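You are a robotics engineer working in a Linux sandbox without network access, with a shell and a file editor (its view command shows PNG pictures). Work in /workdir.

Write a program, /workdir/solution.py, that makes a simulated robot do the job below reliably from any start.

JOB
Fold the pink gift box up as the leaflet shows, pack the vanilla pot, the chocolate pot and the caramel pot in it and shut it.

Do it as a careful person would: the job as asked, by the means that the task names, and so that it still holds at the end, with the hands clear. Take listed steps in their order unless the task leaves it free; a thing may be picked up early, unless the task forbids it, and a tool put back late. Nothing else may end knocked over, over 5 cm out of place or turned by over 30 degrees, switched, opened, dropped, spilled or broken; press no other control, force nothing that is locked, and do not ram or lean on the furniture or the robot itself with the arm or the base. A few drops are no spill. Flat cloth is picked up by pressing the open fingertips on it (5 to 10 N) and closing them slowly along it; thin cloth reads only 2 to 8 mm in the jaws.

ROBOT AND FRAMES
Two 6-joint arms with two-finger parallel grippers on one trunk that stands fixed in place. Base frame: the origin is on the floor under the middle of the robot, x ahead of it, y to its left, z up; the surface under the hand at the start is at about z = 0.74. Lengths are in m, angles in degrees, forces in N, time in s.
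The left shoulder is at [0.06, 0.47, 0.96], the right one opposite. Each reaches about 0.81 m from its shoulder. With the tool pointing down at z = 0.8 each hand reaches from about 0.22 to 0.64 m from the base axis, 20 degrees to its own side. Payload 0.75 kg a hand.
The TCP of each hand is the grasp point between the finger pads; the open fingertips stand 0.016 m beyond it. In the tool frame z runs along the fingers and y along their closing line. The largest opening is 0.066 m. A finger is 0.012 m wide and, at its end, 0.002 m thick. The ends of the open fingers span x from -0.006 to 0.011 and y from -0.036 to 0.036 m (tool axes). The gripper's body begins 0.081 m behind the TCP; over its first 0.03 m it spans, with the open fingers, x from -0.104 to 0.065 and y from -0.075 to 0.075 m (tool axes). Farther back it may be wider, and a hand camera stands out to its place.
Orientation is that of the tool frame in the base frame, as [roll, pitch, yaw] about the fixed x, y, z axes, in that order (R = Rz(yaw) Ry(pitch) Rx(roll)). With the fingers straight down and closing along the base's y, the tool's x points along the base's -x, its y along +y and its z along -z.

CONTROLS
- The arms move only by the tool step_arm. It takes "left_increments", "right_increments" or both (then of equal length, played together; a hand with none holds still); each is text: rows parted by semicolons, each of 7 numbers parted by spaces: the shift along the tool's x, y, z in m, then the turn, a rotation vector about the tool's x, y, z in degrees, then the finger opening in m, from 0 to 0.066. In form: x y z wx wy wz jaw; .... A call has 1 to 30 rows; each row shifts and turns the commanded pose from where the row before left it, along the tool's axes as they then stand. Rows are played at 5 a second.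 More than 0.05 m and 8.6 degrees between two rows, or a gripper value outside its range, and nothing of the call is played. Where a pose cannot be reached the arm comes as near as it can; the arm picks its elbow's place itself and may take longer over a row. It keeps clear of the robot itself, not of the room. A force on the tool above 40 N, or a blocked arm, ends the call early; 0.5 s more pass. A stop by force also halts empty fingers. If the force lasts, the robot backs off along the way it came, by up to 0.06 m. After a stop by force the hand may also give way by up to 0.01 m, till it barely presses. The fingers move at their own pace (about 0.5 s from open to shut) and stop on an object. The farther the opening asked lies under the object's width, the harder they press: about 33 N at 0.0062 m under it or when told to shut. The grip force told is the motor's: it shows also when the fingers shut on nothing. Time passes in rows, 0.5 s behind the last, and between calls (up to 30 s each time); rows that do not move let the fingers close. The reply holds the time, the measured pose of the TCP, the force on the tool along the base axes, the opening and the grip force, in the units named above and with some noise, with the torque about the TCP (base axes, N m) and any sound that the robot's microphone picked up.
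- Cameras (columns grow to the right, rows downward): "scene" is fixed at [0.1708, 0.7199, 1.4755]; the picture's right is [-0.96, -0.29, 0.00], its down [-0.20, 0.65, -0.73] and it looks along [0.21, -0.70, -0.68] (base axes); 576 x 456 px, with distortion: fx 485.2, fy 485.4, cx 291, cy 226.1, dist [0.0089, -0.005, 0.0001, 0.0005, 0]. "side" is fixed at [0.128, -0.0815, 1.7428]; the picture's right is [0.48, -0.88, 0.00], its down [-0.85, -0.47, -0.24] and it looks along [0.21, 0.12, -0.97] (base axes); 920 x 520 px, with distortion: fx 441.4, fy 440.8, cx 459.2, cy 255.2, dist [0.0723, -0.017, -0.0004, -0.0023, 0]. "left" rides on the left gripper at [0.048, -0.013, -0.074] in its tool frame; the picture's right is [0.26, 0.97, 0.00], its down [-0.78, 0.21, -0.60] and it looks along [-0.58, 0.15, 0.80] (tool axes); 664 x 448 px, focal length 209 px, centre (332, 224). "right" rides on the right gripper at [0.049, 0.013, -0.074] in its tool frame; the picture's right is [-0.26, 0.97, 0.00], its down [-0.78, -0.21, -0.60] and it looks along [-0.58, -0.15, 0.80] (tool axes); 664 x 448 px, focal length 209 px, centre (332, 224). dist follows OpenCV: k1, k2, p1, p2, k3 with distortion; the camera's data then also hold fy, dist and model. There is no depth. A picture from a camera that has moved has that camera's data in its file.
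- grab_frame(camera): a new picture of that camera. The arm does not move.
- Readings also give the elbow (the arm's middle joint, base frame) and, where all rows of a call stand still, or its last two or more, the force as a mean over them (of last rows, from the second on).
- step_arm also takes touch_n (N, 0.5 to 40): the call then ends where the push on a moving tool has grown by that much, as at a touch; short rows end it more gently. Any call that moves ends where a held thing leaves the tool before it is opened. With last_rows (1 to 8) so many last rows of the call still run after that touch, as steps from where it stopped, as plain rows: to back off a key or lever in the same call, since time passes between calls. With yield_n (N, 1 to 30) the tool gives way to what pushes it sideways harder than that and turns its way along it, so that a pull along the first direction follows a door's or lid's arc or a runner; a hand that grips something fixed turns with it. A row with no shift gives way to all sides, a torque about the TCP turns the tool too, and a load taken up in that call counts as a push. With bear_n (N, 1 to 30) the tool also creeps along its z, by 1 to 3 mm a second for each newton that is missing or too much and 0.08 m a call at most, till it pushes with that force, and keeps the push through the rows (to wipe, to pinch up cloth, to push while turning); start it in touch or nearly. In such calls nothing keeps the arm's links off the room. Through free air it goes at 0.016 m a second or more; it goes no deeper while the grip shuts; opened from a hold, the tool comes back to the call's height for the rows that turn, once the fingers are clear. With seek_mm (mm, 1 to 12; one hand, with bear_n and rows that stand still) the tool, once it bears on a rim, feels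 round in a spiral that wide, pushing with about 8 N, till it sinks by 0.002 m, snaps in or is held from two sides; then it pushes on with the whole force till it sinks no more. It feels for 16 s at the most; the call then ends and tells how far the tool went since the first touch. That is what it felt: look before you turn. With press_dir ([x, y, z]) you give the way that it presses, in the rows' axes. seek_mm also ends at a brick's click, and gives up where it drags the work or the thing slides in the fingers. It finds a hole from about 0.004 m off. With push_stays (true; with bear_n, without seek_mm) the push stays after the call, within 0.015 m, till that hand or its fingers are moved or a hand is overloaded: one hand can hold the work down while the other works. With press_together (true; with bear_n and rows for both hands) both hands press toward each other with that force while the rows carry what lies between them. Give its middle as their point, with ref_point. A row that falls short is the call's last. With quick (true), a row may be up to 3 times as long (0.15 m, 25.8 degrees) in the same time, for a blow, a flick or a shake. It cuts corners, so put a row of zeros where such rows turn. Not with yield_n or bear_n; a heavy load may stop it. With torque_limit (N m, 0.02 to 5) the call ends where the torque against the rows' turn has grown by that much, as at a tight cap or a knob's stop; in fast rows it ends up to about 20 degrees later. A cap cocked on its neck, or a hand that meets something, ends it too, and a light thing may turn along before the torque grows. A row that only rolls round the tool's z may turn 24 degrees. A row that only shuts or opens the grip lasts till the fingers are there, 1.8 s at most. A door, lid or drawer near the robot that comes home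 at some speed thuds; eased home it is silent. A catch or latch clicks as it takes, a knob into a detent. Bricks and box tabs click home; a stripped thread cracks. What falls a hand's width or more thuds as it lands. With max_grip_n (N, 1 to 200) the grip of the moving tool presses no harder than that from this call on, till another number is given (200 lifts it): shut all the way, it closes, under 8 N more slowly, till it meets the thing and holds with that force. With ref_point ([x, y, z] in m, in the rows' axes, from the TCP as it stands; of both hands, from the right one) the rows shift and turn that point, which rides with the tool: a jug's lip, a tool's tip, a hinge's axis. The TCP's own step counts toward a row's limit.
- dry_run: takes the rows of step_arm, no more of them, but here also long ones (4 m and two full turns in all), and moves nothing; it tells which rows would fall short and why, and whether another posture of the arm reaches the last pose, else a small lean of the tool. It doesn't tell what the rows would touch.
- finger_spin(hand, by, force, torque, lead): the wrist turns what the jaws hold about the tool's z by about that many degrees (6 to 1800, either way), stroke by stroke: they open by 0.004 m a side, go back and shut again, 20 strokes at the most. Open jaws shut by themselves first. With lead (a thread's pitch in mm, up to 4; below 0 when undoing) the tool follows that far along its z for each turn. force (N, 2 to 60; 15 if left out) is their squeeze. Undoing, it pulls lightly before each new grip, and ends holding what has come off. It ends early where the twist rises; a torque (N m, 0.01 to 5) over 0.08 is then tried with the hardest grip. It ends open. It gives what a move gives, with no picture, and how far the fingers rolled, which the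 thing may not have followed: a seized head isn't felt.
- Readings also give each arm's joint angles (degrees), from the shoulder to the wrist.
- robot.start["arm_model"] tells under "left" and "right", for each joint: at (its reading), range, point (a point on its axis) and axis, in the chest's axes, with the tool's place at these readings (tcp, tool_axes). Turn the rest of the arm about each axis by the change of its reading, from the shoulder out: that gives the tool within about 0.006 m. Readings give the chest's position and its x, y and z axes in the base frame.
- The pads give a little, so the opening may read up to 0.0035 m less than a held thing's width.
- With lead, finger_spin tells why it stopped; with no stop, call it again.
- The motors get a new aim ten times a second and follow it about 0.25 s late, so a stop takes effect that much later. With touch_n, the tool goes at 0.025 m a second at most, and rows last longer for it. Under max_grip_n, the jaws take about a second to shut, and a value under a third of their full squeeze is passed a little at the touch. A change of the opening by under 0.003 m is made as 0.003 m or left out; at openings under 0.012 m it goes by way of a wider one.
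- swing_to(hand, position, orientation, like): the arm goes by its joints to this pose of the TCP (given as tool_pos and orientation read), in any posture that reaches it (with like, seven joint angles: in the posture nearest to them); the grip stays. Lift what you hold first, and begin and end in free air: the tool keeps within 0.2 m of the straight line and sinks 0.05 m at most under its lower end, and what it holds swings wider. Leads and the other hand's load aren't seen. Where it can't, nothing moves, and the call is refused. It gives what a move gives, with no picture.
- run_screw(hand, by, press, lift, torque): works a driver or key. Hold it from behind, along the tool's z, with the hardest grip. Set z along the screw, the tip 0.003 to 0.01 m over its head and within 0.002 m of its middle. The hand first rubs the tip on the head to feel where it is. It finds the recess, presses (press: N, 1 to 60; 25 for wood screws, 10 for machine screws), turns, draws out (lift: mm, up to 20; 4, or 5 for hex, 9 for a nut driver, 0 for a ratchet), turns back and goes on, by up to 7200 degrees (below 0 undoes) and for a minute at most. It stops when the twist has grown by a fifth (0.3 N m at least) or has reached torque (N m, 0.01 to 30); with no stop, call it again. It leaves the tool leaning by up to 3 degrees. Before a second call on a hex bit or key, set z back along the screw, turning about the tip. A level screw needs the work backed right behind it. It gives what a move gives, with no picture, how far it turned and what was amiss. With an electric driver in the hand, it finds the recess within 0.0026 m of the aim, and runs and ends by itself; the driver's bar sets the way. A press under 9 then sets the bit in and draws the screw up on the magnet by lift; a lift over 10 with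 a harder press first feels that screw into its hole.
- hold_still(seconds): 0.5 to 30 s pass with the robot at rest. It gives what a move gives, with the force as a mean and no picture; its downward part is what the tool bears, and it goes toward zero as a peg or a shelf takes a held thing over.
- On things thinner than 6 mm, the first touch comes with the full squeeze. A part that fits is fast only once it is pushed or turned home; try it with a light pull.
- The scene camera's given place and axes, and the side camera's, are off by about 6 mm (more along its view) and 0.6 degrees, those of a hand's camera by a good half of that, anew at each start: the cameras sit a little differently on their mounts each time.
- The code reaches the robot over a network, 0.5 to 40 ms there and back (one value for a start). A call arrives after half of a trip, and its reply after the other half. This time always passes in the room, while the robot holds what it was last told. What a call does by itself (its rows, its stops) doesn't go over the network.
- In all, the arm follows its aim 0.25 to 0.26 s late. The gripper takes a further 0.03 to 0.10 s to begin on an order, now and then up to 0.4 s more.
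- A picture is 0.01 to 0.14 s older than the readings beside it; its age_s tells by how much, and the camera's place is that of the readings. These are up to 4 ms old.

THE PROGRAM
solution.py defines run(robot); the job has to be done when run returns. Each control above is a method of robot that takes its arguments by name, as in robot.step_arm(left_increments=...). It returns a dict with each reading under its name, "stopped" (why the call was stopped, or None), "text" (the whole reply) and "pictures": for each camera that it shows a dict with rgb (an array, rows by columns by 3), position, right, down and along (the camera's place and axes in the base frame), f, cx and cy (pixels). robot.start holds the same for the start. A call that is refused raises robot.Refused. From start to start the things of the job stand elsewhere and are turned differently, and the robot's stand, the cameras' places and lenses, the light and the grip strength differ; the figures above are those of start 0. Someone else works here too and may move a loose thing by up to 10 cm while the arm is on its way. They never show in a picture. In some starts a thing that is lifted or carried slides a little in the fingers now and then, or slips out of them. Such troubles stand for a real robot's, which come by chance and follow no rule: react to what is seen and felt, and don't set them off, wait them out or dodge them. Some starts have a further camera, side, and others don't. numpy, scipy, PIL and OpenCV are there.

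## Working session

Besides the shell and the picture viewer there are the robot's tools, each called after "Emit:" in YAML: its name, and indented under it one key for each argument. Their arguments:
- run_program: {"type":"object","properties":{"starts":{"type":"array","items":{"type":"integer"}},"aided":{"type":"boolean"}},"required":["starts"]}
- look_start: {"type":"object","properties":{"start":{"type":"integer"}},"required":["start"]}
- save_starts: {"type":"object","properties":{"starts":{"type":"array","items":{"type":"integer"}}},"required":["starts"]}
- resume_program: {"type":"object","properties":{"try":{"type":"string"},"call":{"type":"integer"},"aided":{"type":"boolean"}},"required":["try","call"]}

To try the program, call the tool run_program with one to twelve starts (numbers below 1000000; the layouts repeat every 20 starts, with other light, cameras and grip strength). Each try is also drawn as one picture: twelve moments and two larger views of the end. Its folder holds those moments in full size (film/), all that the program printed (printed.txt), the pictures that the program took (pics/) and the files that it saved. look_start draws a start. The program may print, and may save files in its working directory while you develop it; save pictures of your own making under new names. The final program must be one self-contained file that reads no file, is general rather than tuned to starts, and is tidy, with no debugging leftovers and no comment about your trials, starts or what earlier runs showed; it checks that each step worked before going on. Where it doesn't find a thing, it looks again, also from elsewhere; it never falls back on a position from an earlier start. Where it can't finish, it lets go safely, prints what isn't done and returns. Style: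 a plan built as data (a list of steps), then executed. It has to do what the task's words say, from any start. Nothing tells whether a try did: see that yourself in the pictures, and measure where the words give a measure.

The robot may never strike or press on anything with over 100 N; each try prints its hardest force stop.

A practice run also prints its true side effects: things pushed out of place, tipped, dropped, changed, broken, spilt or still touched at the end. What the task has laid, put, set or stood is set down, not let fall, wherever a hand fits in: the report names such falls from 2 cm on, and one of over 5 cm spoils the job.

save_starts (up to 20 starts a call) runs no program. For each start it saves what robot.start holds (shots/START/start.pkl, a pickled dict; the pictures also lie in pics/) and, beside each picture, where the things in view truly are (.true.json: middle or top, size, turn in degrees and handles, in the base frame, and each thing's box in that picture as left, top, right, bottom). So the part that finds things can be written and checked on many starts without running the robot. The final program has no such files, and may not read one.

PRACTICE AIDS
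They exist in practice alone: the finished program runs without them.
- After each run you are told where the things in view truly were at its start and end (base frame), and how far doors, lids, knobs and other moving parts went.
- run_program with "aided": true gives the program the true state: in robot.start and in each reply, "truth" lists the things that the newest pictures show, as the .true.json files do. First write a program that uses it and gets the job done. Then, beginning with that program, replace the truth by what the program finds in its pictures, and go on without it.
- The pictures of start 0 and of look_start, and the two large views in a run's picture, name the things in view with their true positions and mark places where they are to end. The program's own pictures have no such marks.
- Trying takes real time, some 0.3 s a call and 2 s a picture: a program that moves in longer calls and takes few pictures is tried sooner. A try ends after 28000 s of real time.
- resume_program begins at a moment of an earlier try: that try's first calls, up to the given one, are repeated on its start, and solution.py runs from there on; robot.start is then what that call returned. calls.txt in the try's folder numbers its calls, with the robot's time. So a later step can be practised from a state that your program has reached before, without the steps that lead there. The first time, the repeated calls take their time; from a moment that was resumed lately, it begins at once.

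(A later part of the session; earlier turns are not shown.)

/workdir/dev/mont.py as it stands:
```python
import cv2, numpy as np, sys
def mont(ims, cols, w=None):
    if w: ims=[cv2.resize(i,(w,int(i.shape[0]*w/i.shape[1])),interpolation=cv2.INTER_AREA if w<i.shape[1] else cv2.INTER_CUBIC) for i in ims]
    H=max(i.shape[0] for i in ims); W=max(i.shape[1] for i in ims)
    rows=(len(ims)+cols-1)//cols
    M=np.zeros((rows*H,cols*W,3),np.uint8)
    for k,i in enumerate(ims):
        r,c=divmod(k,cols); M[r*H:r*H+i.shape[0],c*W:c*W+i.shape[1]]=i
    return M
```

View /workdir/dev/t.png

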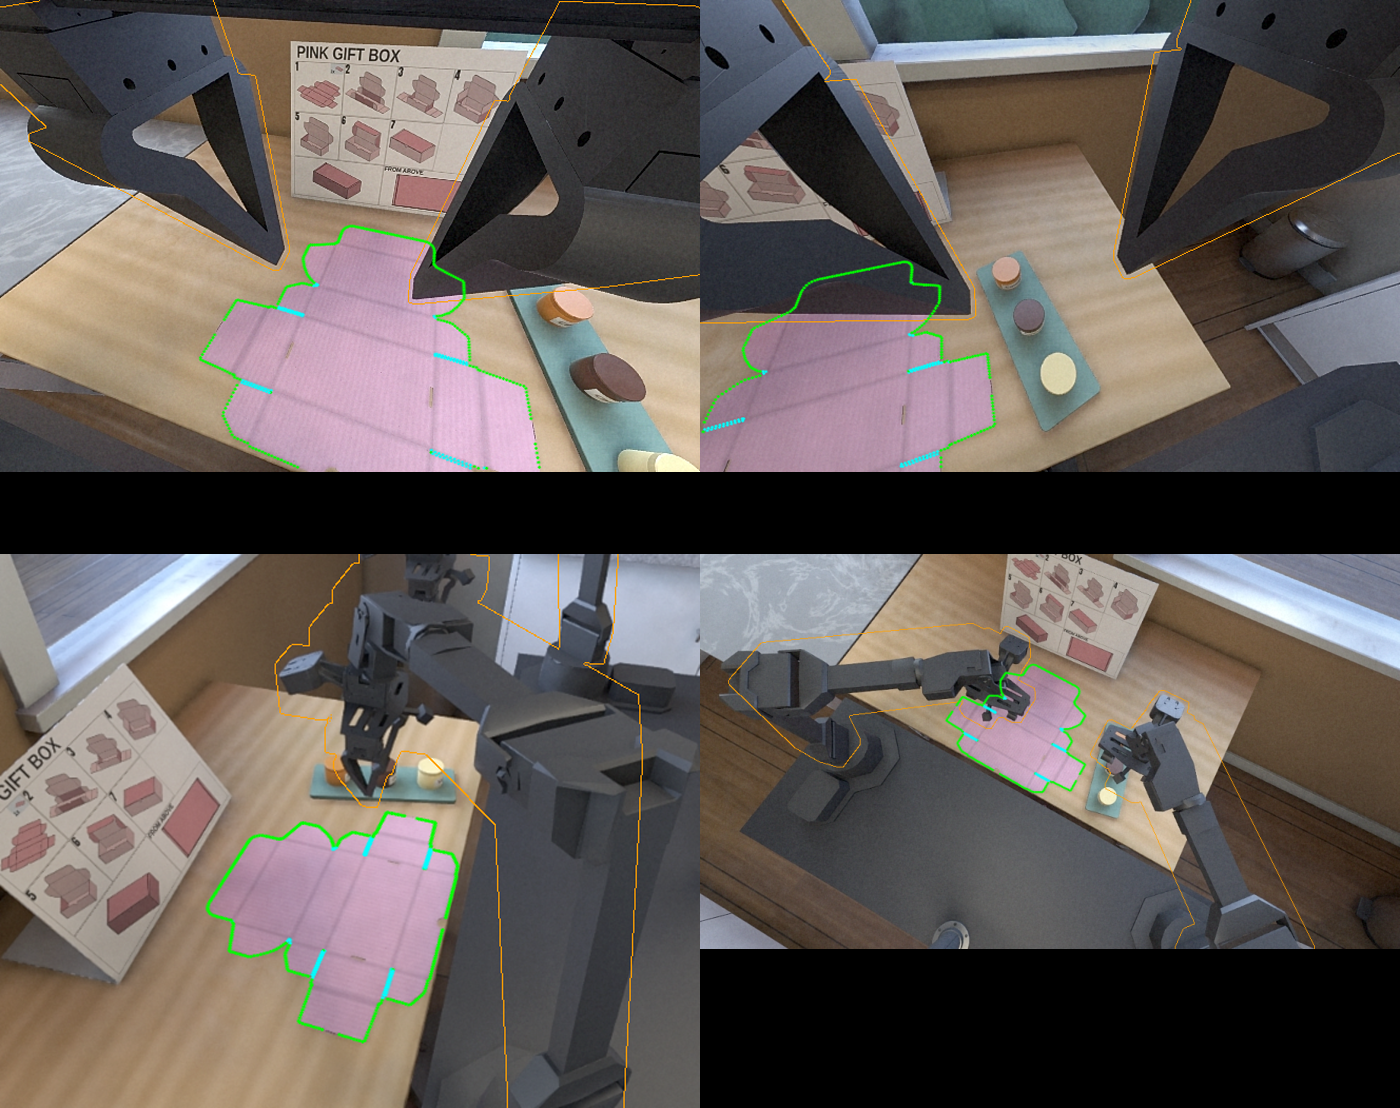

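```bash
cd /workdir; ls; ls dev runs; cat dev/c1_model.py
```

```text
dev
pics
runs
shots
solution.py
start0
dev:
__pycache__
an1.py
an2.py
an3.py
an4.py
box0.py
c1_model.py
c2_vision.py
c3_arm.py
cam.py
dbg.py
fing.py
flat.png
kin.py
lib0.py
lib1.py
m_scene.png
mont.py
show.py
t.png
t2.png
test1.py

runs:
002_start0
003_start0
004_start0
004_start5
005_start0
006_start0
007_start0
import cv2
import numpy as np
from scipy.spatial.transform import Rotation

MM = 0.001
HANDS = ("left", "right")
TABLE_Z = 0.74
inv = np.linalg.inv


# ---------------------------------------------------------------- geometry

def unit(v):
    v = np.asarray(v, float)
    return v / (np.linalg.norm(v, axis=-1, keepdims=True) + 1e-12)


def turn(rotvec):
    return cv2.Rodrigues(np.asarray(rotvec, float))[0]


def turn_of(matrix):
    return Rotation.from_matrix(matrix[:3, :3]).as_rotvec()


def frame(position=(0, 0, 0), axes=np.eye(3)):
    pose = np.eye(4)
    pose[:3, :3], pose[:3, 3] = axes, position
    return pose


def hinge(point, axis, angle):
    axes = turn(axis * angle)
    return frame(point - axes @ point, axes)


def apply(pose, points):
    return np.asarray(points) @ pose[:3, :3].T + pose[:3, 3]


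def twists_of(pose):
    """Six rows (spin, velocity): shifts along the pose's axes, then turns about them."""
    axes = pose[:3, :3].T
    return np.block([[np.zeros((3, 3)), axes], [axes, np.cross(pose[:3, 3], axes)]])


def nudge(six):
    return frame(six[:3], turn(six[3:]))


def corners(x, y, z):
    return np.array([(a, b, c) for a in x for b in y for c in z], float)


# ---------------------------------------------------------------- the box
# Box frame: u to the right, v to the back, w up, from the table under the floor's middle.

CARD = 1.5 * MM


class Panel:
    def __init__(self, name, parent, outline, mirror=(1, 1)):
        """The outline (mm, on the flat blank) begins with the crease to the parent."""
        self.name, self.parent = name, parent
        flat = np.array(outline, float) * mirror * MM
        self.outline = np.c_[flat, np.full(len(flat), CARD / 2)]
        self.middle = self.outline.mean(0)
        along = unit(np.roll(self.outline, -1, 0) - self.outline)
        outward = np.cross(along, (0, 0, 1))
        self.outward = outward * np.sign(((self.outline - self.middle) * outward).sum(1))[:, None]
        self.pivot, self.axis = self.outline[0], np.cross(-self.outward[0], (0, 0, 1))


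def make_panels():
    wall = [(-103.5, 51), (103.5, 51), (103.5, 106.8), (-103.5, 106.8)]
    ear = [(103.5, 53.8), (103.5, 105), (126, 104.7), (151, 90.3), (151, 56.5), (148.5, 54)]
    wing = [(97.5, 202), (97.5, 108), (110, 112), (124, 121.5), (136.5, 136), (146.8, 153), (146.8, 185)]
    tuck = [(94.2, 206), (94.2, 238), (91.5, 247), (85, 254), (76, 257)]
    panels = [
        Panel("floor", None, [(-105.8, -51), (105.8, -51), (105.8, 51), (-105.8, 51)]),
        Panel("front", "floor", wall, (1, -1)),
        Panel("back", "floor", wall),
        Panel("lid", "back", [(-97.5, 106.8), (97.5, 106.8), (97.5, 206), (-97.5, 206)]),
        Panel("tuck", "lid", [(-94.2, 206)] + tuck + [(-u, v) for u, v in tuck[:0:-1]]),
    ]
    for side, s in zip(HANDS, (-1, 1)):
        panels += [
            Panel(side + " front ear", "front", ear, (s, -1)),
            Panel(side + " back ear", "back", ear, (s, 1)),
            Panel(side + " outer", "floor", [(105.8, -51.5), (105.8, 51.5), (161.7, 51.5), (161.7, -51.5)], (s, 1)),
            Panel(side + " top", side + " outer", [(161.7, -49), (161.7, 49), (166.7, 49), (166.7, -49)], (s, 1)),
            Panel(side + " inner", side + " top", [(166.7, -49), (166.7, 49), (221, 46), (221, -46)], (s, 1)),
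            Panel(side + " wing", "lid", wing, (s, 1)),
        ]
    return panels


PANELS = make_panels()
INDEX = {p.name: i for i, p in enumerate(PANELS)}


def make_carries():
    """carries[i, j]: folding panel i takes panel j along."""
    carries = np.eye(len(PANELS), dtype=bool)
    for j, panel in enumerate(PANELS[1:], 1):
        carries[:, j] |= carries[:, INDEX[panel.parent]]
    return carries


CARRIES = make_carries()


def panel_poses(base, angles):
    poses = [base]
    for panel, angle in zip(PANELS[1:], angles):
        poses.append(poses[INDEX[panel.parent]] @ hinge(panel.pivot, panel.axis, angle))
    return np.array(poses)


def make_rims(spacing=4 * MM):
    """Points along all panel borders: place, outward way, panel, and the panel joined there (or -1)."""
    rims = []
    for i, panel in enumerate(PANELS):
        for k, (a, b) in enumerate(zip(panel.outline, np.roll(panel.outline, -1, 0))):
            count = int(np.linalg.norm(b - a) / spacing)
            for share in (np.arange(count) + 0.5) / max(count, 1):
                point = a + share * (b - a)
                probe = point + panel.outward[k] * 0.5 * MM
                joined = [j for j, other in enumerate(PANELS)
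                          if j != i and (((probe - other.outline) * other.outward).sum(1) < 0).all()]
                thumb_notch = panel.name == "front" and k == 2 and abs(point[0]) < 11 * MM
                tab = panel.name.endswith("inner") and k == 2 and abs(point[1]) < 10 * MM
                if not (thumb_notch or tab):
                    rims.append((point, panel.outward[k], i, joined[0] if joined else -1))
    return [np.array(column) for column in zip(*rims)]


RIM_POINT, RIM_OUT, RIM_PANEL, RIM_JOINED = make_rims()


def ray_hits(poses, eye, points):
    """For each panel and point: where the ray from the eye meets the panel (1 at the point), else inf."""
    hits = np.full((len(PANELS), len(points)), np.inf)
    for i, (panel, pose) in enumerate(zip(PANELS, poses)):
        back = inv(pose)
        start = apply(back, eye)
        way = apply(back, points) - start
        reach = (CARD / 2 - start[2]) / (way[:, 2] + 1e-12)
        met = start + reach[:, None] * way
        inside = (met @ panel.outward.T <= (panel.outline * panel.outward).sum(1)).all(1) & (reach > 0)
        hits[i, inside] = reach[inside]
    return hits


# ---------------------------------------------------------------- the robot

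TIP = frame(np.array([3.3, 0, 17.5]) * MM)
FINGER = np.array([(8.3, 0, 17.5), (-1.6, 0, 17.5), (8.3, 2.5, 17.5), (-1.6, 2.5, 17.5), (20, 26.5, -38),
                   (-22, 26.5, -38), (-27, 7, -50), (-27, 27, -50), (25, 7.5, -54), (25, 27, -54)]) * MM
CARRIAGE = corners((-20, 20), (7.5, 28), (-54, -71)) * MM
BODY = [corners((-30, 28), (-75, 75), (-81, -105)) * MM, corners((-104, -55), (-22, 22), (-85, -140)) * MM,
        corners((-60, 30), (-28, 28), (-100, -190)) * MM, corners((30, 65), (-26, 26), (-66, -98)) * MM]
FINGER_EDGES = np.array([[(-2.8, 0.5, 14.2), (-23.8, 6.4, -42.4)], [(6.3, 0.2, 17.5), (0.4, 0.2, 17.5)],
                         [(8.4, 4.2, 15.0), (14.5, 16.8, -14.9)]]) * MM


class Chain:
    """The six moving joints of one arm."""
    JOINTS = [0, 1, 3, 4, 5, 6]

    def __init__(self, model, chest):
        self.rest = np.radians(model["at"])[self.JOINTS]
        self.limits = np.radians(model["range"])[self.JOINTS]
        self.points = apply(chest, np.array(model["point"])[self.JOINTS])
        self.axes = unit(np.array(model["axis"])[self.JOINTS]) @ chest[:3, :3].T
        self.tool = chest @ frame(model["tcp"], Rotation.from_matrix(np.transpose(model["tool_axes"])).as_matrix())

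    def forward(self, joints):
        """Tool pose, and a point and the axis of each joint."""
        pose, points, axes = np.eye(4), [], []
        for point, axis, angle in zip(self.points, self.axes, joints - self.rest):
            points.append(apply(pose, point))
            axes.append(pose[:3, :3] @ axis)
            pose = pose @ hinge(point, axis, angle)
        return pose @ self.tool, np.array(points), np.array(axes)

    def solve(self, goal, joints):
        """Joint angles near the given ones for a tool pose, and by how much they miss it (m)."""
        joints = np.array(joints, float)
        for _ in range(50):
            pose, points, axes = self.forward(joints)
            miss = np.r_[goal[:3, 3] - pose[:3, 3], 0.2 * turn_of(goal[:3, :3] @ pose[:3, :3].T)]
            if np.linalg.norm(miss) < 2e-5:
                break
            jacobian = np.vstack([np.cross(axes, pose[:3, 3] - points).T, 0.2 * axes.T])
            step = jacobian.T @ np.linalg.solve(jacobian @ jacobian.T + 2e-5 * np.eye(6), miss)
            joints = np.clip(joints + step * min(1, 0.25 / np.abs(step).max()), *self.limits.T)
        return joints, np.linalg.norm(miss)
```

```bash
cd /workdir; cat dev/c2_vision.py
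```

```text
from c1_model import *


# ---------------------------------------------------------------- seeing

class Picture:
    """One camera picture, with the arms' state at that moment."""

    def __init__(self, camera, data, joints, jaws):
        self.camera, self.rgb, self.joints, self.jaws = camera, data["rgb"], joints, jaws
        axes = Rotation.from_matrix(np.c_[data["right"], data["down"], data["along"]]).as_matrix()
        self.told = frame(data["position"], axes)
        self.focal = np.array([data["f"], data.get("fy", data["f"])])
        self.centre = np.array([data["cx"], data["cy"]]) - 0.5
        self.lens = data.get("dist", np.zeros(5))
        self.size = np.array(self.rgb.shape[1::-1])
        red, green, blue = cv2.split(np.log(cv2.GaussianBlur(self.rgb.astype(np.float32), (0, 0), 0.7) + 8))
        self.light = (red + green + blue) / 3
        self.hue = cv2.merge([red - green, blue - green])
        self.pink = self.pinkness()

    def pinkness(self):
        """0 to 1 for each pixel, scaled to the card's colour in this picture."""
        magenta, blue = self.hue.sum(2), self.hue[..., 1]
        sure = (magenta > 0.25) & (blue > 0.03) & (self.hue[..., 0] > 0.1) & (self.light > 4.2)
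        level = np.median(magenta[sure]) if sure.sum() > 200 else 0.45
        return np.clip((magenta + 0.1) / (0.85 * level + 0.1), 0, 1).astype(np.float32)

    def project(self, pose, points):
        local = apply(inv(pose), points)
        depth = local[..., 2]
        x, y = np.moveaxis(np.clip(local[..., :2] / np.maximum(depth, 1e-3)[..., None], -30, 30), -1, 0)
        k1, k2, p1, p2, _ = self.lens
        r2 = np.minimum(x * x + y * y, 2.5)
        gain = 1 + k1 * r2 + k2 * r2 * r2
        bent = np.stack([x * gain + 2 * p1 * x * y + p2 * (r2 + 2 * x * x),
                         y * gain + 2 * p2 * x * y + p1 * (r2 + 2 * y * y)], -1)
        return bent * self.focal + self.centre, depth

    def ray(self, pose, pixels):
        matrix = np.array([[self.focal[0], 0, self.centre[0]], [0, self.focal[1], self.centre[1]], [0, 0, 1]])
        flat = cv2.undistortPoints(np.array(pixels, float).reshape(-1, 1, 2), matrix, np.array(self.lens, float))
        return np.c_[flat[:, 0], np.ones(len(flat))] @ pose[:3, :3].T

    def fill(self, mask, pose, points, value=1):
        """Paint the convex hull of the points, cut off in front of the lens."""
        depth = apply(inv(pose), points)[:, 2] - 0.008
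        ahead, behind = depth > 0, depth <= 0
        if ahead.any():
            share = depth[ahead][:, None] / (depth[ahead][:, None] - depth[behind])
            cuts = points[ahead][:, None] + share[..., None] * (points[behind] - points[ahead][:, None])
            pixels = self.project(pose, np.vstack([points[ahead], cuts.reshape(-1, 3)]))[0]
            cv2.fillConvexPoly(mask, cv2.convexHull(np.round(pixels).astype(np.int32)), value)


def sample(image, pixels, outside=0.0):
    pixels = np.asarray(pixels, np.float32)
    shape = pixels.shape[:-1]
    pixels = pixels.reshape(shape[0], -1, 2)
    values = cv2.remap(image, pixels, None, cv2.INTER_LINEAR, borderMode=cv2.BORDER_CONSTANT, borderValue=outside)
    return values.reshape(shape + image.shape[2:])


def strongest(score, offsets, window):
    """Sub-pixel place and height of the best peak in each row, near ones preferred."""
    rows = np.arange(len(score))[:, None]
    near = np.exp(-0.5 * (offsets / (0.7 * window[:, None])) ** 2) * (np.abs(offsets) <= window[:, None])
    best = (score * near).argmax(1)[:, None]
    around = np.clip(best + np.arange(-3, 4), 0, len(offsets) - 1)
    peak = score[rows, around].max(1)
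    weight = np.maximum(score[rows, around] - 0.5 * peak[:, None], 0) + 1e-9
    return (weight * offsets[around]).sum(1) / weight.sum(1), peak


class Tracker:
    """One Gaussian estimate of the box's place and folds, the joints' offsets and the cameras' mounts."""
    BOX, FOLDS = np.arange(6), np.arange(6, 22)
    OFFSETS = {"left": np.arange(22, 28), "right": np.arange(28, 34)}
    PLAY = {"left": np.arange(34, 40), "right": np.arange(40, 46)}
    MOUNT = {name: np.arange(46, 52) + 6 * i for i, name in enumerate(("left", "right", "scene", "side"))}
    PLAY_SPREAD = np.r_[[0.6 * MM] * 3, np.radians([0.15] * 3)]

    def __init__(self, chains):
        self.chains, self.pots = chains, []
        self.x, spread = np.zeros(70), np.full(70, 1e-4)
        self.x[2], spread[2] = TABLE_Z, 1 * MM
        for hand in HANDS:
            spread[self.OFFSETS[hand]] = np.radians([0.9, 0.6, 0.9, 1.8, 2.0, 2.0])
            spread[self.PLAY[hand]] = self.PLAY_SPREAD
            spread[self.MOUNT[hand]] = np.r_[[3.5 * MM] * 3, np.radians([0.25] * 3)]
        for name in ("scene", "side"):
            spread[self.MOUNT[name]] = np.r_[5 * MM, 5 * MM, 12 * MM, np.radians([0.5] * 3)]
        self.cov = np.diag(spread ** 2)

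    # ---- what is believed

    def box(self):
        return frame(self.x[:3], turn((0, 0, self.x[5])) @ turn((self.x[3], self.x[4], 0)))

    def desk(self):
        """The box's frame as it would lie flat on the table."""
        return frame(self.x[:3], turn((0, 0, self.x[5])))

    def poses(self):
        return panel_poses(self.box(), self.x[self.FOLDS])

    def angle(self, name):
        return np.degrees(self.x[5 + INDEX[name]])

    def doubt(self, name):
        return np.degrees(np.sqrt(self.cov[5 + INDEX[name], 5 + INDEX[name]]))

    def tool(self, hand, joints):
        return self.chains[hand].forward(joints + self.x[self.OFFSETS[hand]])[0] @ nudge(self.x[self.PLAY[hand]])

    def eye(self, picture):
        name = picture.camera
        if name not in HANDS:
            return picture.told @ nudge(self.x[self.MOUNT[name]])
        mount = inv(self.chains[name].forward(picture.joints[name])[0]) @ picture.told
        return self.tool(name, picture.joints[name]) @ mount @ nudge(self.x[self.MOUNT[name]])

    # ---- changing the belief by hand

    def reset(self, indices, spread, values=None):
        self.cov[indices, :] = self.cov[:, indices] = 0
        self.cov[indices, indices] = np.square(spread)
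        if values is not None:
            self.x[indices] = values

    def expect(self, name, angle, spread):
        self.reset(5 + INDEX[name], np.radians(spread), np.radians(angle))

    def loosen(self, shift_mm, turn_deg):
        self.cov[[0, 1, 5], [0, 1, 5]] += np.square([shift_mm * MM, shift_mm * MM, np.radians(turn_deg)])

    # ---- measuring

    def clear_view(self, picture):
        """1 where neither an arm nor a pot can be in the picture."""
        eye, mask = self.eye(picture), np.zeros(picture.size[::-1], np.uint8)
        for hand in HANDS:
            tool, jaw = self.tool(hand, picture.joints[hand]), (0, picture.jaws[hand] / 2, 0)
            parts = [(part + jaw) * (1, s, 1) for part in (FINGER, CARRIAGE) for s in (-1, 1)]
            for part in parts + (BODY[:1] if hand == picture.camera else BODY):
                picture.fill(mask, eye, apply(tool, part))
            if hand != picture.camera:
                points = self.chains[hand].forward(picture.joints[hand] + self.x[self.OFFSETS[hand]])[1]
                cube = corners(*[(-0.033, 0.033)] * 3)
                for a, b in ((1, 2), (2, 4), (4, 5)):
                    picture.fill(mask, eye, np.vstack([points[a] + cube, points[b] + cube]))
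        for pot in self.pots:
            picture.fill(mask, eye, pot)
        return (1 - cv2.dilate(mask, np.ones((7, 7), np.uint8))).astype(np.float32)

    def rims_in_view(self, picture, only=None):
        """The visible border points: place, pixel, way across the edge, panel, and whether card lies behind."""
        eye, poses = self.eye(picture), self.poses()
        keep = np.ones(len(RIM_PANEL), bool) if only is None else only[RIM_PANEL]
        panel, joined, pose = RIM_PANEL[keep], RIM_JOINED[keep], poses[RIM_PANEL[keep]]
        point = np.einsum("nij,nj->ni", pose[:, :3, :3], RIM_POINT[keep]) + pose[:, :3, 3]
        out, normal = np.einsum("nij,nj->ni", pose[:, :3, :3], RIM_OUT[keep]), pose[:, :3, 2]
        sight = unit(eye[:3, 3] - point)
        facing = (sight * normal).sum(1)
        other = poses[joined][:, :3, 2]
        flat = (joined >= 0) & ((normal * other).sum(1) > np.cos(np.radians(25)))
        hollow = (joined >= 0) & (facing > 0) & ((sight * other).sum(1) > 0)
        hits = ray_hits(poses, eye[:3, 3], point - out * MM)
        hits[panel, np.arange(len(panel))] = np.inf
        point = point + np.sign(facing)[:, None] * normal * CARD / 2
        pixel, depth = picture.project(eye, point)
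        along = unit(picture.project(eye, point + np.cross(out, normal) * MM)[0] - pixel)
        across = np.c_[along[:, 1], -along[:, 0]]
        across *= np.sign(((picture.project(eye, point + out * MM)[0] - pixel) * across).sum(1))[:, None]
        seen = (~flat & ~hollow & (hits.min(0) > 1) & (np.abs(facing) > 0.05) & (depth > 0.02)
                & (np.abs(pixel - picture.size / 2) < picture.size / 2 - 3).all(1))
        point, pixel, across, panel, depth = (a[seen] for a in (point, pixel, across, panel, depth))
        if not seen.any():
            return point, pixel, across, panel, np.zeros(0, bool)
        beyond = eye[:3, 3] + picture.ray(eye, pixel + 3 * across) * depth[:, None]
        return point, pixel, across, panel, np.isfinite(ray_hits(poses, eye[:3, 3], beyond).min(0))

    @staticmethod
    def edge_scores(picture, clear, pixel, across, on_card, offsets):
        """How much each place along each search line looks like a border of the card."""
        step = offsets[1] - offsets[0]
        gap = int(round(2.5 / step))
        wide = offsets[0] + step * (np.arange(len(offsets) + gap) - gap / 2)
        line = pixel[:, None] + wide[None, :, None] * across[:, None]
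        side = np.c_[across[:, 1], -across[:, 0]][:, None] * 1.5
        pink, light = (sum(sample(image, line + k * side) for k in (-1, 0, 1)) / 3
                       for image in (picture.pink, picture.light))
        free = sample(clear, line) > 0.99
        usable = free[:, gap:] & free[:, :-gap]
        colour = np.maximum(pink[:, :-gap] - pink[:, gap:], 0)
        shade = np.abs(light[:, :-gap] - light[:, gap:]) * (pink[:, :-gap] > 0.55)
        return np.where(on_card[:, None], np.tanh(shade * 5), colour) * usable, usable

    @staticmethod
    def leverage(picture, eye, point, across):
        """Rows that turn a twist of the point into its shift in pixels across the edge."""
        pixel = picture.project(eye, point)[0]
        slope = np.stack([((picture.project(eye, point + d * 1e-5)[0] - pixel) * across).sum(1) / 1e-5
                          for d in np.eye(3)], 1)
        return np.c_[np.cross(point, slope), slope]

    def box_rows(self, picture, point, across, panel):
        name, eye, poses = picture.camera, self.eye(picture), self.poses()
        lever = self.leverage(picture, eye, point, across)
        rows = np.zeros((len(point), len(self.x)))
        rows[:, :3] = lever[:, 3:]
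        rows[:, 3:6] = lever @ twists_of(self.desk())[3:].T
        for i, fold in enumerate(PANELS[1:], 1):
            axis = poses[i][:3, :3] @ fold.axis
            rows[:, 5 + i] = lever @ np.r_[axis, np.cross(apply(poses[i], fold.pivot), axis)] * CARRIES[i, panel]
        rows[:, self.MOUNT[name]] = -lever @ twists_of(eye).T
        if name in HANDS:
            tool, points, axes = self.chains[name].forward(picture.joints[name] + self.x[self.OFFSETS[name]])
            rows[:, self.OFFSETS[name]] = -lever @ np.c_[axes, np.cross(points, axes)].T
            rows[:, self.PLAY[name]] = -lever @ twists_of(tool).T
        return rows

    def window(self, rows, cov, widest):
        return np.clip(2.5 * np.sqrt(((rows @ cov) * rows).sum(1)), 3, widest)

    def measure_box(self, picture, cov, widest):
        point, pixel, across, panel, on_card = self.rims_in_view(picture)
        if not len(point):
            return np.zeros((0, len(self.x))), np.zeros(0), np.zeros(0), np.zeros(0)
        rows = self.box_rows(picture, point, across, panel)
        window = self.window(rows, cov, widest)
        offsets = np.arange(-np.ceil(window.max()), np.ceil(window.max()) + 0.1, 0.5)
        score, usable = self.edge_scores(picture, picture.clear, pixel, across, on_card, offsets)
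        shift, peak = strongest(score, offsets, window)
        open_view = usable[:, len(offsets) // 2]
        weight = (peak > 0.25) * np.where(on_card, 0.5, 1.0) * np.minimum(peak * 2, 1)
        picture.found = (panel[open_view], ((weight > 0) & (np.abs(shift) < 2))[open_view], pixel[open_view])
        return rows, shift, weight, window

    def measure_fingers(self, picture, cov, widest):
        """The fingers' own edges tell how the hand's camera sits on its mount."""
        hand = picture.camera
        eye, tool = self.eye(picture), self.tool(hand, picture.joints[hand])
        share = np.linspace(0, 1, 10)[:, None]
        jaw = np.array([0, picture.jaws[hand] / 2, 0])
        parts = [(((a + share * (b - a)) + jaw) * (1, s, 1), np.tile((b - a) * (1, s, 1), (10, 1)),
                  np.tile((jaw + (2 * MM, 4 * MM, -8 * MM)) * (1, s, 1), (10, 1)))
                 for a, b in FINGER_EDGES for s in (-1, 1)]
        point, along, core = (np.vstack(column) for column in zip(*parts))
        pixel = picture.project(eye, apply(tool, point))[0]
        along = unit(picture.project(eye, apply(tool, point + along * 0.01))[0] - pixel)
        across = np.c_[along[:, 1], -along[:, 0]]
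        across *= np.sign(((pixel - picture.project(eye, apply(tool, core))[0]) * across).sum(1))[:, None]
        rows = np.zeros((len(point), len(self.x)))
        rows[:, self.MOUNT[hand]] = -self.leverage(picture, eye, apply(tool, point), across) @ twists_of(eye).T
        window = self.window(rows, cov, widest)
        offsets = np.arange(-np.ceil(window.max()), np.ceil(window.max()) + 0.1, 0.5)
        red = cv2.GaussianBlur(picture.rgb[..., 0].astype(np.float32), (0, 0), 0.6)
        inner, outer = (sample(red, pixel[:, None] + (offsets + d)[None, :, None] * across[:, None]) for d in (-1, 1))
        shift, peak = strongest(np.maximum(outer - inner, 0), offsets, window)
        return rows, shift, (peak > 25) * 2.0, window

    def fit(self, pictures, measure, widths):
        """Iterated, outlier-proof update of the belief from the edges that measure finds."""
        prior, cov = self.x.copy(), self.cov.copy()
        scale = np.sqrt(np.diag(cov))
        known = inv(cov / np.outer(scale, scale))
        for widest in widths:
            rows, shift, weight, window = (np.concatenate(c) for c in zip(*(measure(p, cov, widest) for p in pictures)))
            rows, change = rows * scale, np.zeros(len(scale))
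            for tightness in (1.0, 0.7, 0.45, 0.3, 0.3, 0.3):
                slack = np.maximum(window * tightness, 0.8)
                trust = weight / (1 + ((shift - rows @ change) / slack) ** 2) ** 2 / (4 * slack ** 2)
                total = known + rows.T @ (rows * trust[:, None])
                change = np.linalg.solve(total, rows.T @ (trust * shift) - known @ ((self.x - prior) / scale))
            self.x = self.x + change * scale
        self.cov = inv(total) * np.outer(scale, scale)
        self.cov = (self.cov + self.cov.T) / 2

    def seat_camera(self, picture):
        self.fit([picture], self.measure_fingers, (20, 10, 5, 3, 3))

    def update(self, pictures, widest=30):
        for picture in pictures:
            if picture.camera in HANDS:
                self.reset(self.PLAY[picture.camera], self.PLAY_SPREAD, 0)
            picture.clear = self.clear_view(picture)
        widths = [w for w in (45, 45, 30, 30, 20, 20, 12, 12, 7, 5, 3, 3, 3) if w <= widest]
        self.fit(pictures, self.measure_box, widths)
```

```bash
cd /workdir; cat dev/c3_arm.py; cat dev/dbg.py; cat dev/show.py; cat solution.py
```

```text
from c2_vision import *


# ---------------------------------------------------------------- moving

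def tool_axes(yaw=0.0, lean_u=0.0, lean_v=0.0):
    """Tool axes in the box frame. At yaw 0 the jaws close along u with the camera in front;
    the leans (degrees) tip the gripper's body toward +u and +v."""
    return turn(np.radians([-lean_v, lean_u, 0.0])) @ turn((0, 0, np.radians(yaw + 90))) @ np.diag([-1.0, 1, -1])


def between(a, b, share):
    return frame(a[:3, 3] + share * (b[:3, 3] - a[:3, 3]), a[:3, :3] @ turn(share * turn_of(inv(a) @ b)))


class Arm:
    """One arm: its readings, and commands that lead it by as much as its joints' friction holds it back."""

    def __init__(self, hand, chain, start):
        self.hand, self.chain, self.lag = hand, chain, np.zeros(6)
        self.read(start)
        self.command, self.jaw = self.pose, self.width
        self.aim = None

    def read(self, reply):
        hand = self.hand
        axes = Rotation.from_euler("xyz", reply[hand + "_orientation"], degrees=True).as_matrix()
        self.pose = frame(reply[hand + "_tool_pos"], axes)
        self.joints = self.chain.solve(self.pose, np.radians(reply[hand + "_joint angles"])[Chain.JOINTS])[0]
        self.width, self.grip = reply[hand + "_gripper_width"], reply[hand + "_grasp_force"]
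        self.force = np.array(reply[hand + "_wrist_force"])

    def dead_band(self, joints):
        """Least and greatest lead of the command at which each joint stays at rest."""
        tool, points, axes = self.chain.forward(joints)
        masses = [(0.35 * points[1] + 0.65 * points[2], 0.9, 2), ((points[2] + points[3]) / 2, 0.32, 3),
                  ((points[3] + points[4]) / 2, 0.41, 4), ((points[4] + points[5]) / 2, 0.12, 5),
                  (apply(tool, (-0.02, 0, -0.105)), 0.95, 6)]
        shoulder, elbow = (sum(m * np.cross(c - points[j], (0, 0, -9.81)) @ axes[j] for c, m, k in masses if j < k)
                           for j in (1, 2))
        low = [-0.12, 0.53 - 0.21 * shoulder, -1.95 + 0.37 * elbow, -0.2, -0.25, -0.22]
        high = [0.12, 0.78 - 0.05 * shoulder, -1.1 + 0.41 * elbow, 0.2, 0.25, 0.22]
        return np.radians(low) + self.lag, np.radians(high) + self.lag

    def rows(self, path, jaws):
        """Text rows for a path of joint angles."""
        before = self.joints
        lead = self.chain.solve(self.command, before)[0] - before
        rows = []
        for joints, jaw in zip(path, jaws):
            low, high = self.dead_band(joints)
            lead = np.clip(np.clip(lead, low, high) + 6 * (joints - before), low, high)
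            pose = self.chain.forward(joints + lead)[0]
            step = inv(self.command) @ pose
            rows.append(" ".join("%.6f" % n for n in (*step[:3, 3], *np.degrees(turn_of(step)), jaw)))
            self.command, self.jaw, before = pose, jaw, joints
        self.aim = before
        return "; ".join(rows)

    def learn(self):
        """After a free move: what is left of the error is the joints' sag in this posture."""
        self.lag = np.clip(self.lag + 0.7 * (self.aim - self.joints), -0.025, 0.025)


class Rig:
    """The robot, moved in terms of where its fingertips truly are."""

    def __init__(self, robot):
        self.robot, start = robot, robot.start
        chest = frame(start["chest position"], np.transpose(start["chest axes"]))
        self.chains = {h: Chain(start["arm_model"][h], chest) for h in HANDS}
        self.arms = {h: Arm(h, self.chains[h], start) for h in HANDS}
        self.tracker = Tracker(self.chains)
        self.fixed = [name for name in ("scene", "side") if name in start["pictures"]]
        self.reply = start

    def picture(self, camera, reply=None):
        data = (reply or self.robot.grab_frame(camera=camera))["pictures"][camera]
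        return Picture(camera, data, {h: a.joints for h, a in self.arms.items()},
                       {h: a.width for h, a in self.arms.items()})

    def tip(self, hand):
        """True pose of the point midway between the fingertips."""
        return self.tracker.tool(hand, self.arms[hand].joints) @ TIP

    def joints_for(self, hand, tip, near):
        tracker = self.tracker
        offsets = tracker.x[tracker.OFFSETS[hand]]
        joints, miss = self.chains[hand].solve(tip @ inv(TIP) @ inv(nudge(tracker.x[tracker.PLAY[hand]])), near + offsets)
        return joints - offsets, miss

    def spread_out(self, hand, way, step, swing):
        """Joint angles and jaw openings, row by row, through the (tip pose, jaw) waypoints."""
        joints, here = self.arms[hand].joints, self.tip(hand)
        path, jaws = [], []
        for pose, jaw in way:
            count = int(np.ceil(max(np.linalg.norm(pose[:3, 3] - here[:3, 3]) / step,
                                    np.degrees(np.linalg.norm(turn_of(inv(here) @ pose))) / swing, 0.1)))
            for k in range(1, count + 1):
                joints, miss = self.joints_for(hand, between(here, pose, k / count), joints)
                self.worst_miss = max(self.worst_miss, miss)
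                path.append(joints)
                jaws.append(jaw)
            here = pose
        return path, jaws

    def move(self, ways, step=25 * MM, swing=5.5, free=False, **options):
        """Play the hands' waypoints together. False if the robot stopped on the way."""
        self.worst_miss = 0
        plans = {hand: self.spread_out(hand, way, step, swing) for hand, way in ways.items()}
        count = max(len(path) for path, _ in plans.values())
        for path, jaws in plans.values():
            jaws += jaws[-1:] * (count - len(path))
            path += path[-1:] * (count - len(path))
        for first in range(0, count, 30):
            rows = {hand + "_increments": self.arms[hand].rows(path[first:first + 30], jaws[first:first + 30])
                    for hand, (path, jaws) in plans.items()}
            self.take(self.robot.step_arm(**rows, **options))
            if self.reply["stopped"]:
                for arm in self.arms.values():
                    arm.command = arm.pose
                return False
        if free:
            for hand in ways:
                self.arms[hand].learn()
        return True

    def take(self, reply):
        self.reply = reply
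        for arm in self.arms.values():
            arm.read(reply)
import pickle,sys,os,glob,time
from c3_arm import *
np.set_printoptions(suppress=True,linewidth=220,precision=1)
def tname(n): return n.replace('pink gift box ','').replace(' flap','').replace('wall top','top').replace('lid wing','wing').replace(' wall','')
def short(n): return {'front':'F','back':'B','lid':'L','tuck':'T'}.get(n) or ''.join(w[0] for w in n.split())
def overlay(tr,p,k=1):
    im=np.clip((p.rgb[...,::-1]/255.)**.8*255,0,255).astype(np.uint8).copy()
    if not hasattr(p,'clear'): p.clear=tr.clear_view(p)
    e=cv2.Canny((p.clear*255).astype(np.uint8),50,100)>0; im[e]=(0,160,255)
    point,pixel,across,panel,on=tr.rims_in_view(p)
    for q,o in zip(pixel,on): cv2.circle(im,tuple(int(round(a*16)) for a in q),12,(255,255,0) if o else (0,255,0),-1,cv2.LINE_AA,4)
    return cv2.rotate(im,cv2.ROTATE_180) if p.camera in HANDS else im
class Spy:
    """Wraps the robot: counts calls, keeps the truth."""
    def __init__(s,robot): s.r=robot; s.start=robot.start; s.Refused=robot.Refused; s.n=0; s.th={}; s.seen=[]; s.note(robot.start)
    def note(s,r):
        if 'truth' in r: s.seen=[]
        for t in r.get('truth',[]): n=tname(t['name']); s.th[n]=t; s.seen.append(n)
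    def __getattr__(s,k):
        f=getattr(s.r,k)
        def g(**kw): r=f(**kw); s.n+=1; s.note(r); return r
        return g
    def angles(s):
        b=s.th.get('pink gift box')
        if not b: return ''
        return str(b['centre'])+' %s t%s '%(b['yaw'],b['tilt'])+' '.join(short(n)+'=%.0f'%s.th[n]['now'] for n in sorted(s.seen) if 'now' in s.th[n] and abs(s.th[n]['now'])>.5)
class Lab(Rig):
    def __init__(s,robot,resume=None):
        s.out=open('out.txt','w',buffering=1); s.states={}; spy=Spy(robot)
        if resume:
            s.states=pickle.load(open(glob.glob(f'/workdir/runs/{resume[0]}*/states.pkl')[0],'rb'))
            st,th=pickle.loads(s.states[resume[1]]); s.__dict__.update(st); s.robot=spy; spy.n=resume[1]; spy.th={**th,**spy.th}; s.reply=robot.start
        else:
            Rig.__init__(s,spy); tr=s.tracker; b=spy.th['pink gift box']
            tr.reset([0,1,5],[.002,.002,.02],[*b['centre'][:2],np.radians(b['yaw'])])
            ps=[s.picture(c,spy.start) for c in HANDS]
            for p in ps: tr.seat_camera(p)
            tr.update(ps+[s.picture(c,spy.start) for c in s.fixed],45)
    def say(s,*a): print(*a,file=s.out)
    def mark(s,txt=''):
        s.states[s.robot.n]=pickle.dumps(({k:v for k,v in s.__dict__.items() if k not in('robot','out','states','reply')},s.robot.th)); pickle.dump(s.states,open('states.pkl','wb')); s.say('MARK',s.robot.n,txt)
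    def P(s,p,R): return s.tracker.desk()@frame(np.array(p)*MM,R)
    def way(s,h,way):
        j=s.arms[h].jaw; W=[]
        for w in way:
            if len(w)>2: j=w[2]*MM
            W.append((s.P(w[0],w[1]),j))
        return W
    def go(s,h,*way,quiet=False,**kw): return s.both({h:way},quiet,**kw)
    def both(s,ways,quiet=False,**kw):
        W={h:s.way(h,w) for h,w in ways.items()}; ok=s.move(W,**kw)
        if not ok: s.say('STOP',s.reply['stopped'][:110])
        if s.worst_miss>.001: s.say('MISS',s.worst_miss)
        snd=[l for l in s.reply['text'].split('\n') if any(w in l for w in('click','thud','sound','heard'))]
        if snd: s.say(snd)
        if not quiet:
            for h in W: s.tell(h,W[h][-1][0])
        return ok
    def settle(s,h,*way,n=3,tol=.8,**kw):
        s.go(h,*way,free=True,quiet=True,**kw)
        for i in range(n):
            if np.linalg.norm(s.tip(h)[:3,3]-s.P(*way[-1][:2])[:3,3])<tol*MM: break
            s.go(h,way[-1],free=True,quiet=True)
        s.tell(h,s.P(*way[-1][:2]))
    def tell(s,h,goal):
        D=s.tracker.desk(); t=inv(D)@s.tip(h); g=inv(D)@goal; a=s.arms[h]
        s.say(s.robot.n,h[0],g[:3,3]/MM,'e',(t-g)[:3,3]/MM,np.degrees(turn_of(t@inv(g))),'F',(D[:3,:3].T@a.force).round(),'j%.1f/%.0f'%(a.width/MM,a.grip),'|',s.robot.angles())
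    def look(s,*cams,loosen=(1,.3),cheat=True,widest=30):
        tr=s.tracker; ps=[s.picture(c) for c in cams]; tr.loosen(*loosen)
        if cheat:
            for n in s.robot.seen:
                if n in INDEX: tr.expect(n,s.robot.th[n]['now'],1)
            for n in INDEX:
                if n!='floor' and n not in s.robot.seen: i=5+INDEX[n]; tr.cov[i,i]+=np.radians(2)**2
            b=s.robot.th['pink gift box']
            if np.hypot(*(tr.x[:2]-b['centre'][:2]))>.004 or abs(np.degrees(tr.x[5])-b['yaw'])>1.5: tr.reset([0,1,5],[.002,.002,.02],[*b['centre'][:2],np.radians(b['yaw'])])
        for p in ps:
            if p.camera in HANDS and p.jaws[p.camera]>.06 and tr.cov[tr.MOUNT[p.camera][2],tr.MOUNT[p.camera][2]]>.0004**2: tr.seat_camera(p)
        tr.update(ps,widest)
        for p in ps: cv2.imwrite('ov_%03d_%s.png'%(s.robot.n,p.camera),overlay(tr,p))
        s.say('look',s.robot.n,cams,[('%d/%d'%(p.found[1].sum(),len(p.found[1]))) for p in ps if hasattr(p,'found')],'box',tr.x[:3]/MM,np.degrees(tr.x[5]).round(1),*[(inv(tr.desk())@s.tip(h))[:3,3]/MM for h in cams if h in HANDS],'|',s.robot.angles())
A=tool_axes
import sys,glob,cv2,numpy as np,os
sys.path.insert(0,'/workdir/dev')
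from mont import mont
# usage: show.py [run|last] cols width idx...
a=sys.argv[1:]; run=sorted(glob.glob('/workdir/runs/*'))[-1] if a[0]=='last' else '/workdir/runs/'+a[0]
fs=sorted(f for f in glob.glob(run+'/pics/*.png') if not os.path.basename(f).startswith('000'))
if len(a)>3:
    if a[3].isalpha(): fs=[f for f in fs if a[3] in f]; a=a[:3]+a[4:]
if len(a)>3: fs=[fs[int(i)] for i in a[3:]]
ims=[]
for f in fs:
    i=cv2.imread(f)
    if 'left' in f or 'right' in f: i=cv2.rotate(i,cv2.ROTATE_180)
    i=np.clip((i/255.)**.8*255,0,255).astype(np.uint8)
    cv2.putText(i,os.path.basename(f)[:-4],(5,20),0,.6,(0,255,0),2); ims.append(i)
cv2.imwrite('/workdir/dev/t.png',mont(ims,int(a[1]),int(a[2]))); print(run,len(fs))
import sys
sys.path.insert(0,'/workdir/dev')
from lib1 import *
def run(robot):
    b=Bot(robot); rng=np.random.default_rng(1); data=[]
    def rec(tag):
        data.append((tag,{h:b.cmd[h].copy() for h in b.cmd},{k:v for k,v in b.r.items() if k not in('pictures','truth','text')}))
    rec('s')
    for k in range(14):
        pl=np.array([rng.uniform(-250,-80),rng.uniform(-20,150),rng.uniform(60,150)]); Rl=ori(rng.uniform(-90,30),rng.uniform(-30,0),rng.uniform(-10,20))
        pr=np.array([rng.uniform(100,200),rng.uniform(-20,100),rng.uniform(100,150)]); Rr=ori(rng.uniform(-30,90),rng.uniform(20,45),rng.uniform(-10,10))
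        for j in range(9):
            if j in(1,2): tag='still'
            elif j: 
                tag='small'; a=rng.choice([1,3,10]); pl=pl+rng.normal(size=3)*a; pr=pr+rng.normal(size=3)*a
                Rl=Rot.from_rotvec(rng.normal(size=3)*a*.003).as_matrix()@Rl; Rr=Rot.from_rotvec(rng.normal(size=3)*a*.003).as_matrix()@Rr
            else: tag='big'
            b.play({'left':[(b.target('left',pl,Rl),.066)],'right':[(b.target('right',pr,Rr),.066)]}); rec(tag)
        if k%4==0:
            for i in range(3): b.r=robot.hold_still(seconds=5); rec('hold')
    pickle.dump((robot.start['arm_model'],data),open('data.pkl','wb'))
```

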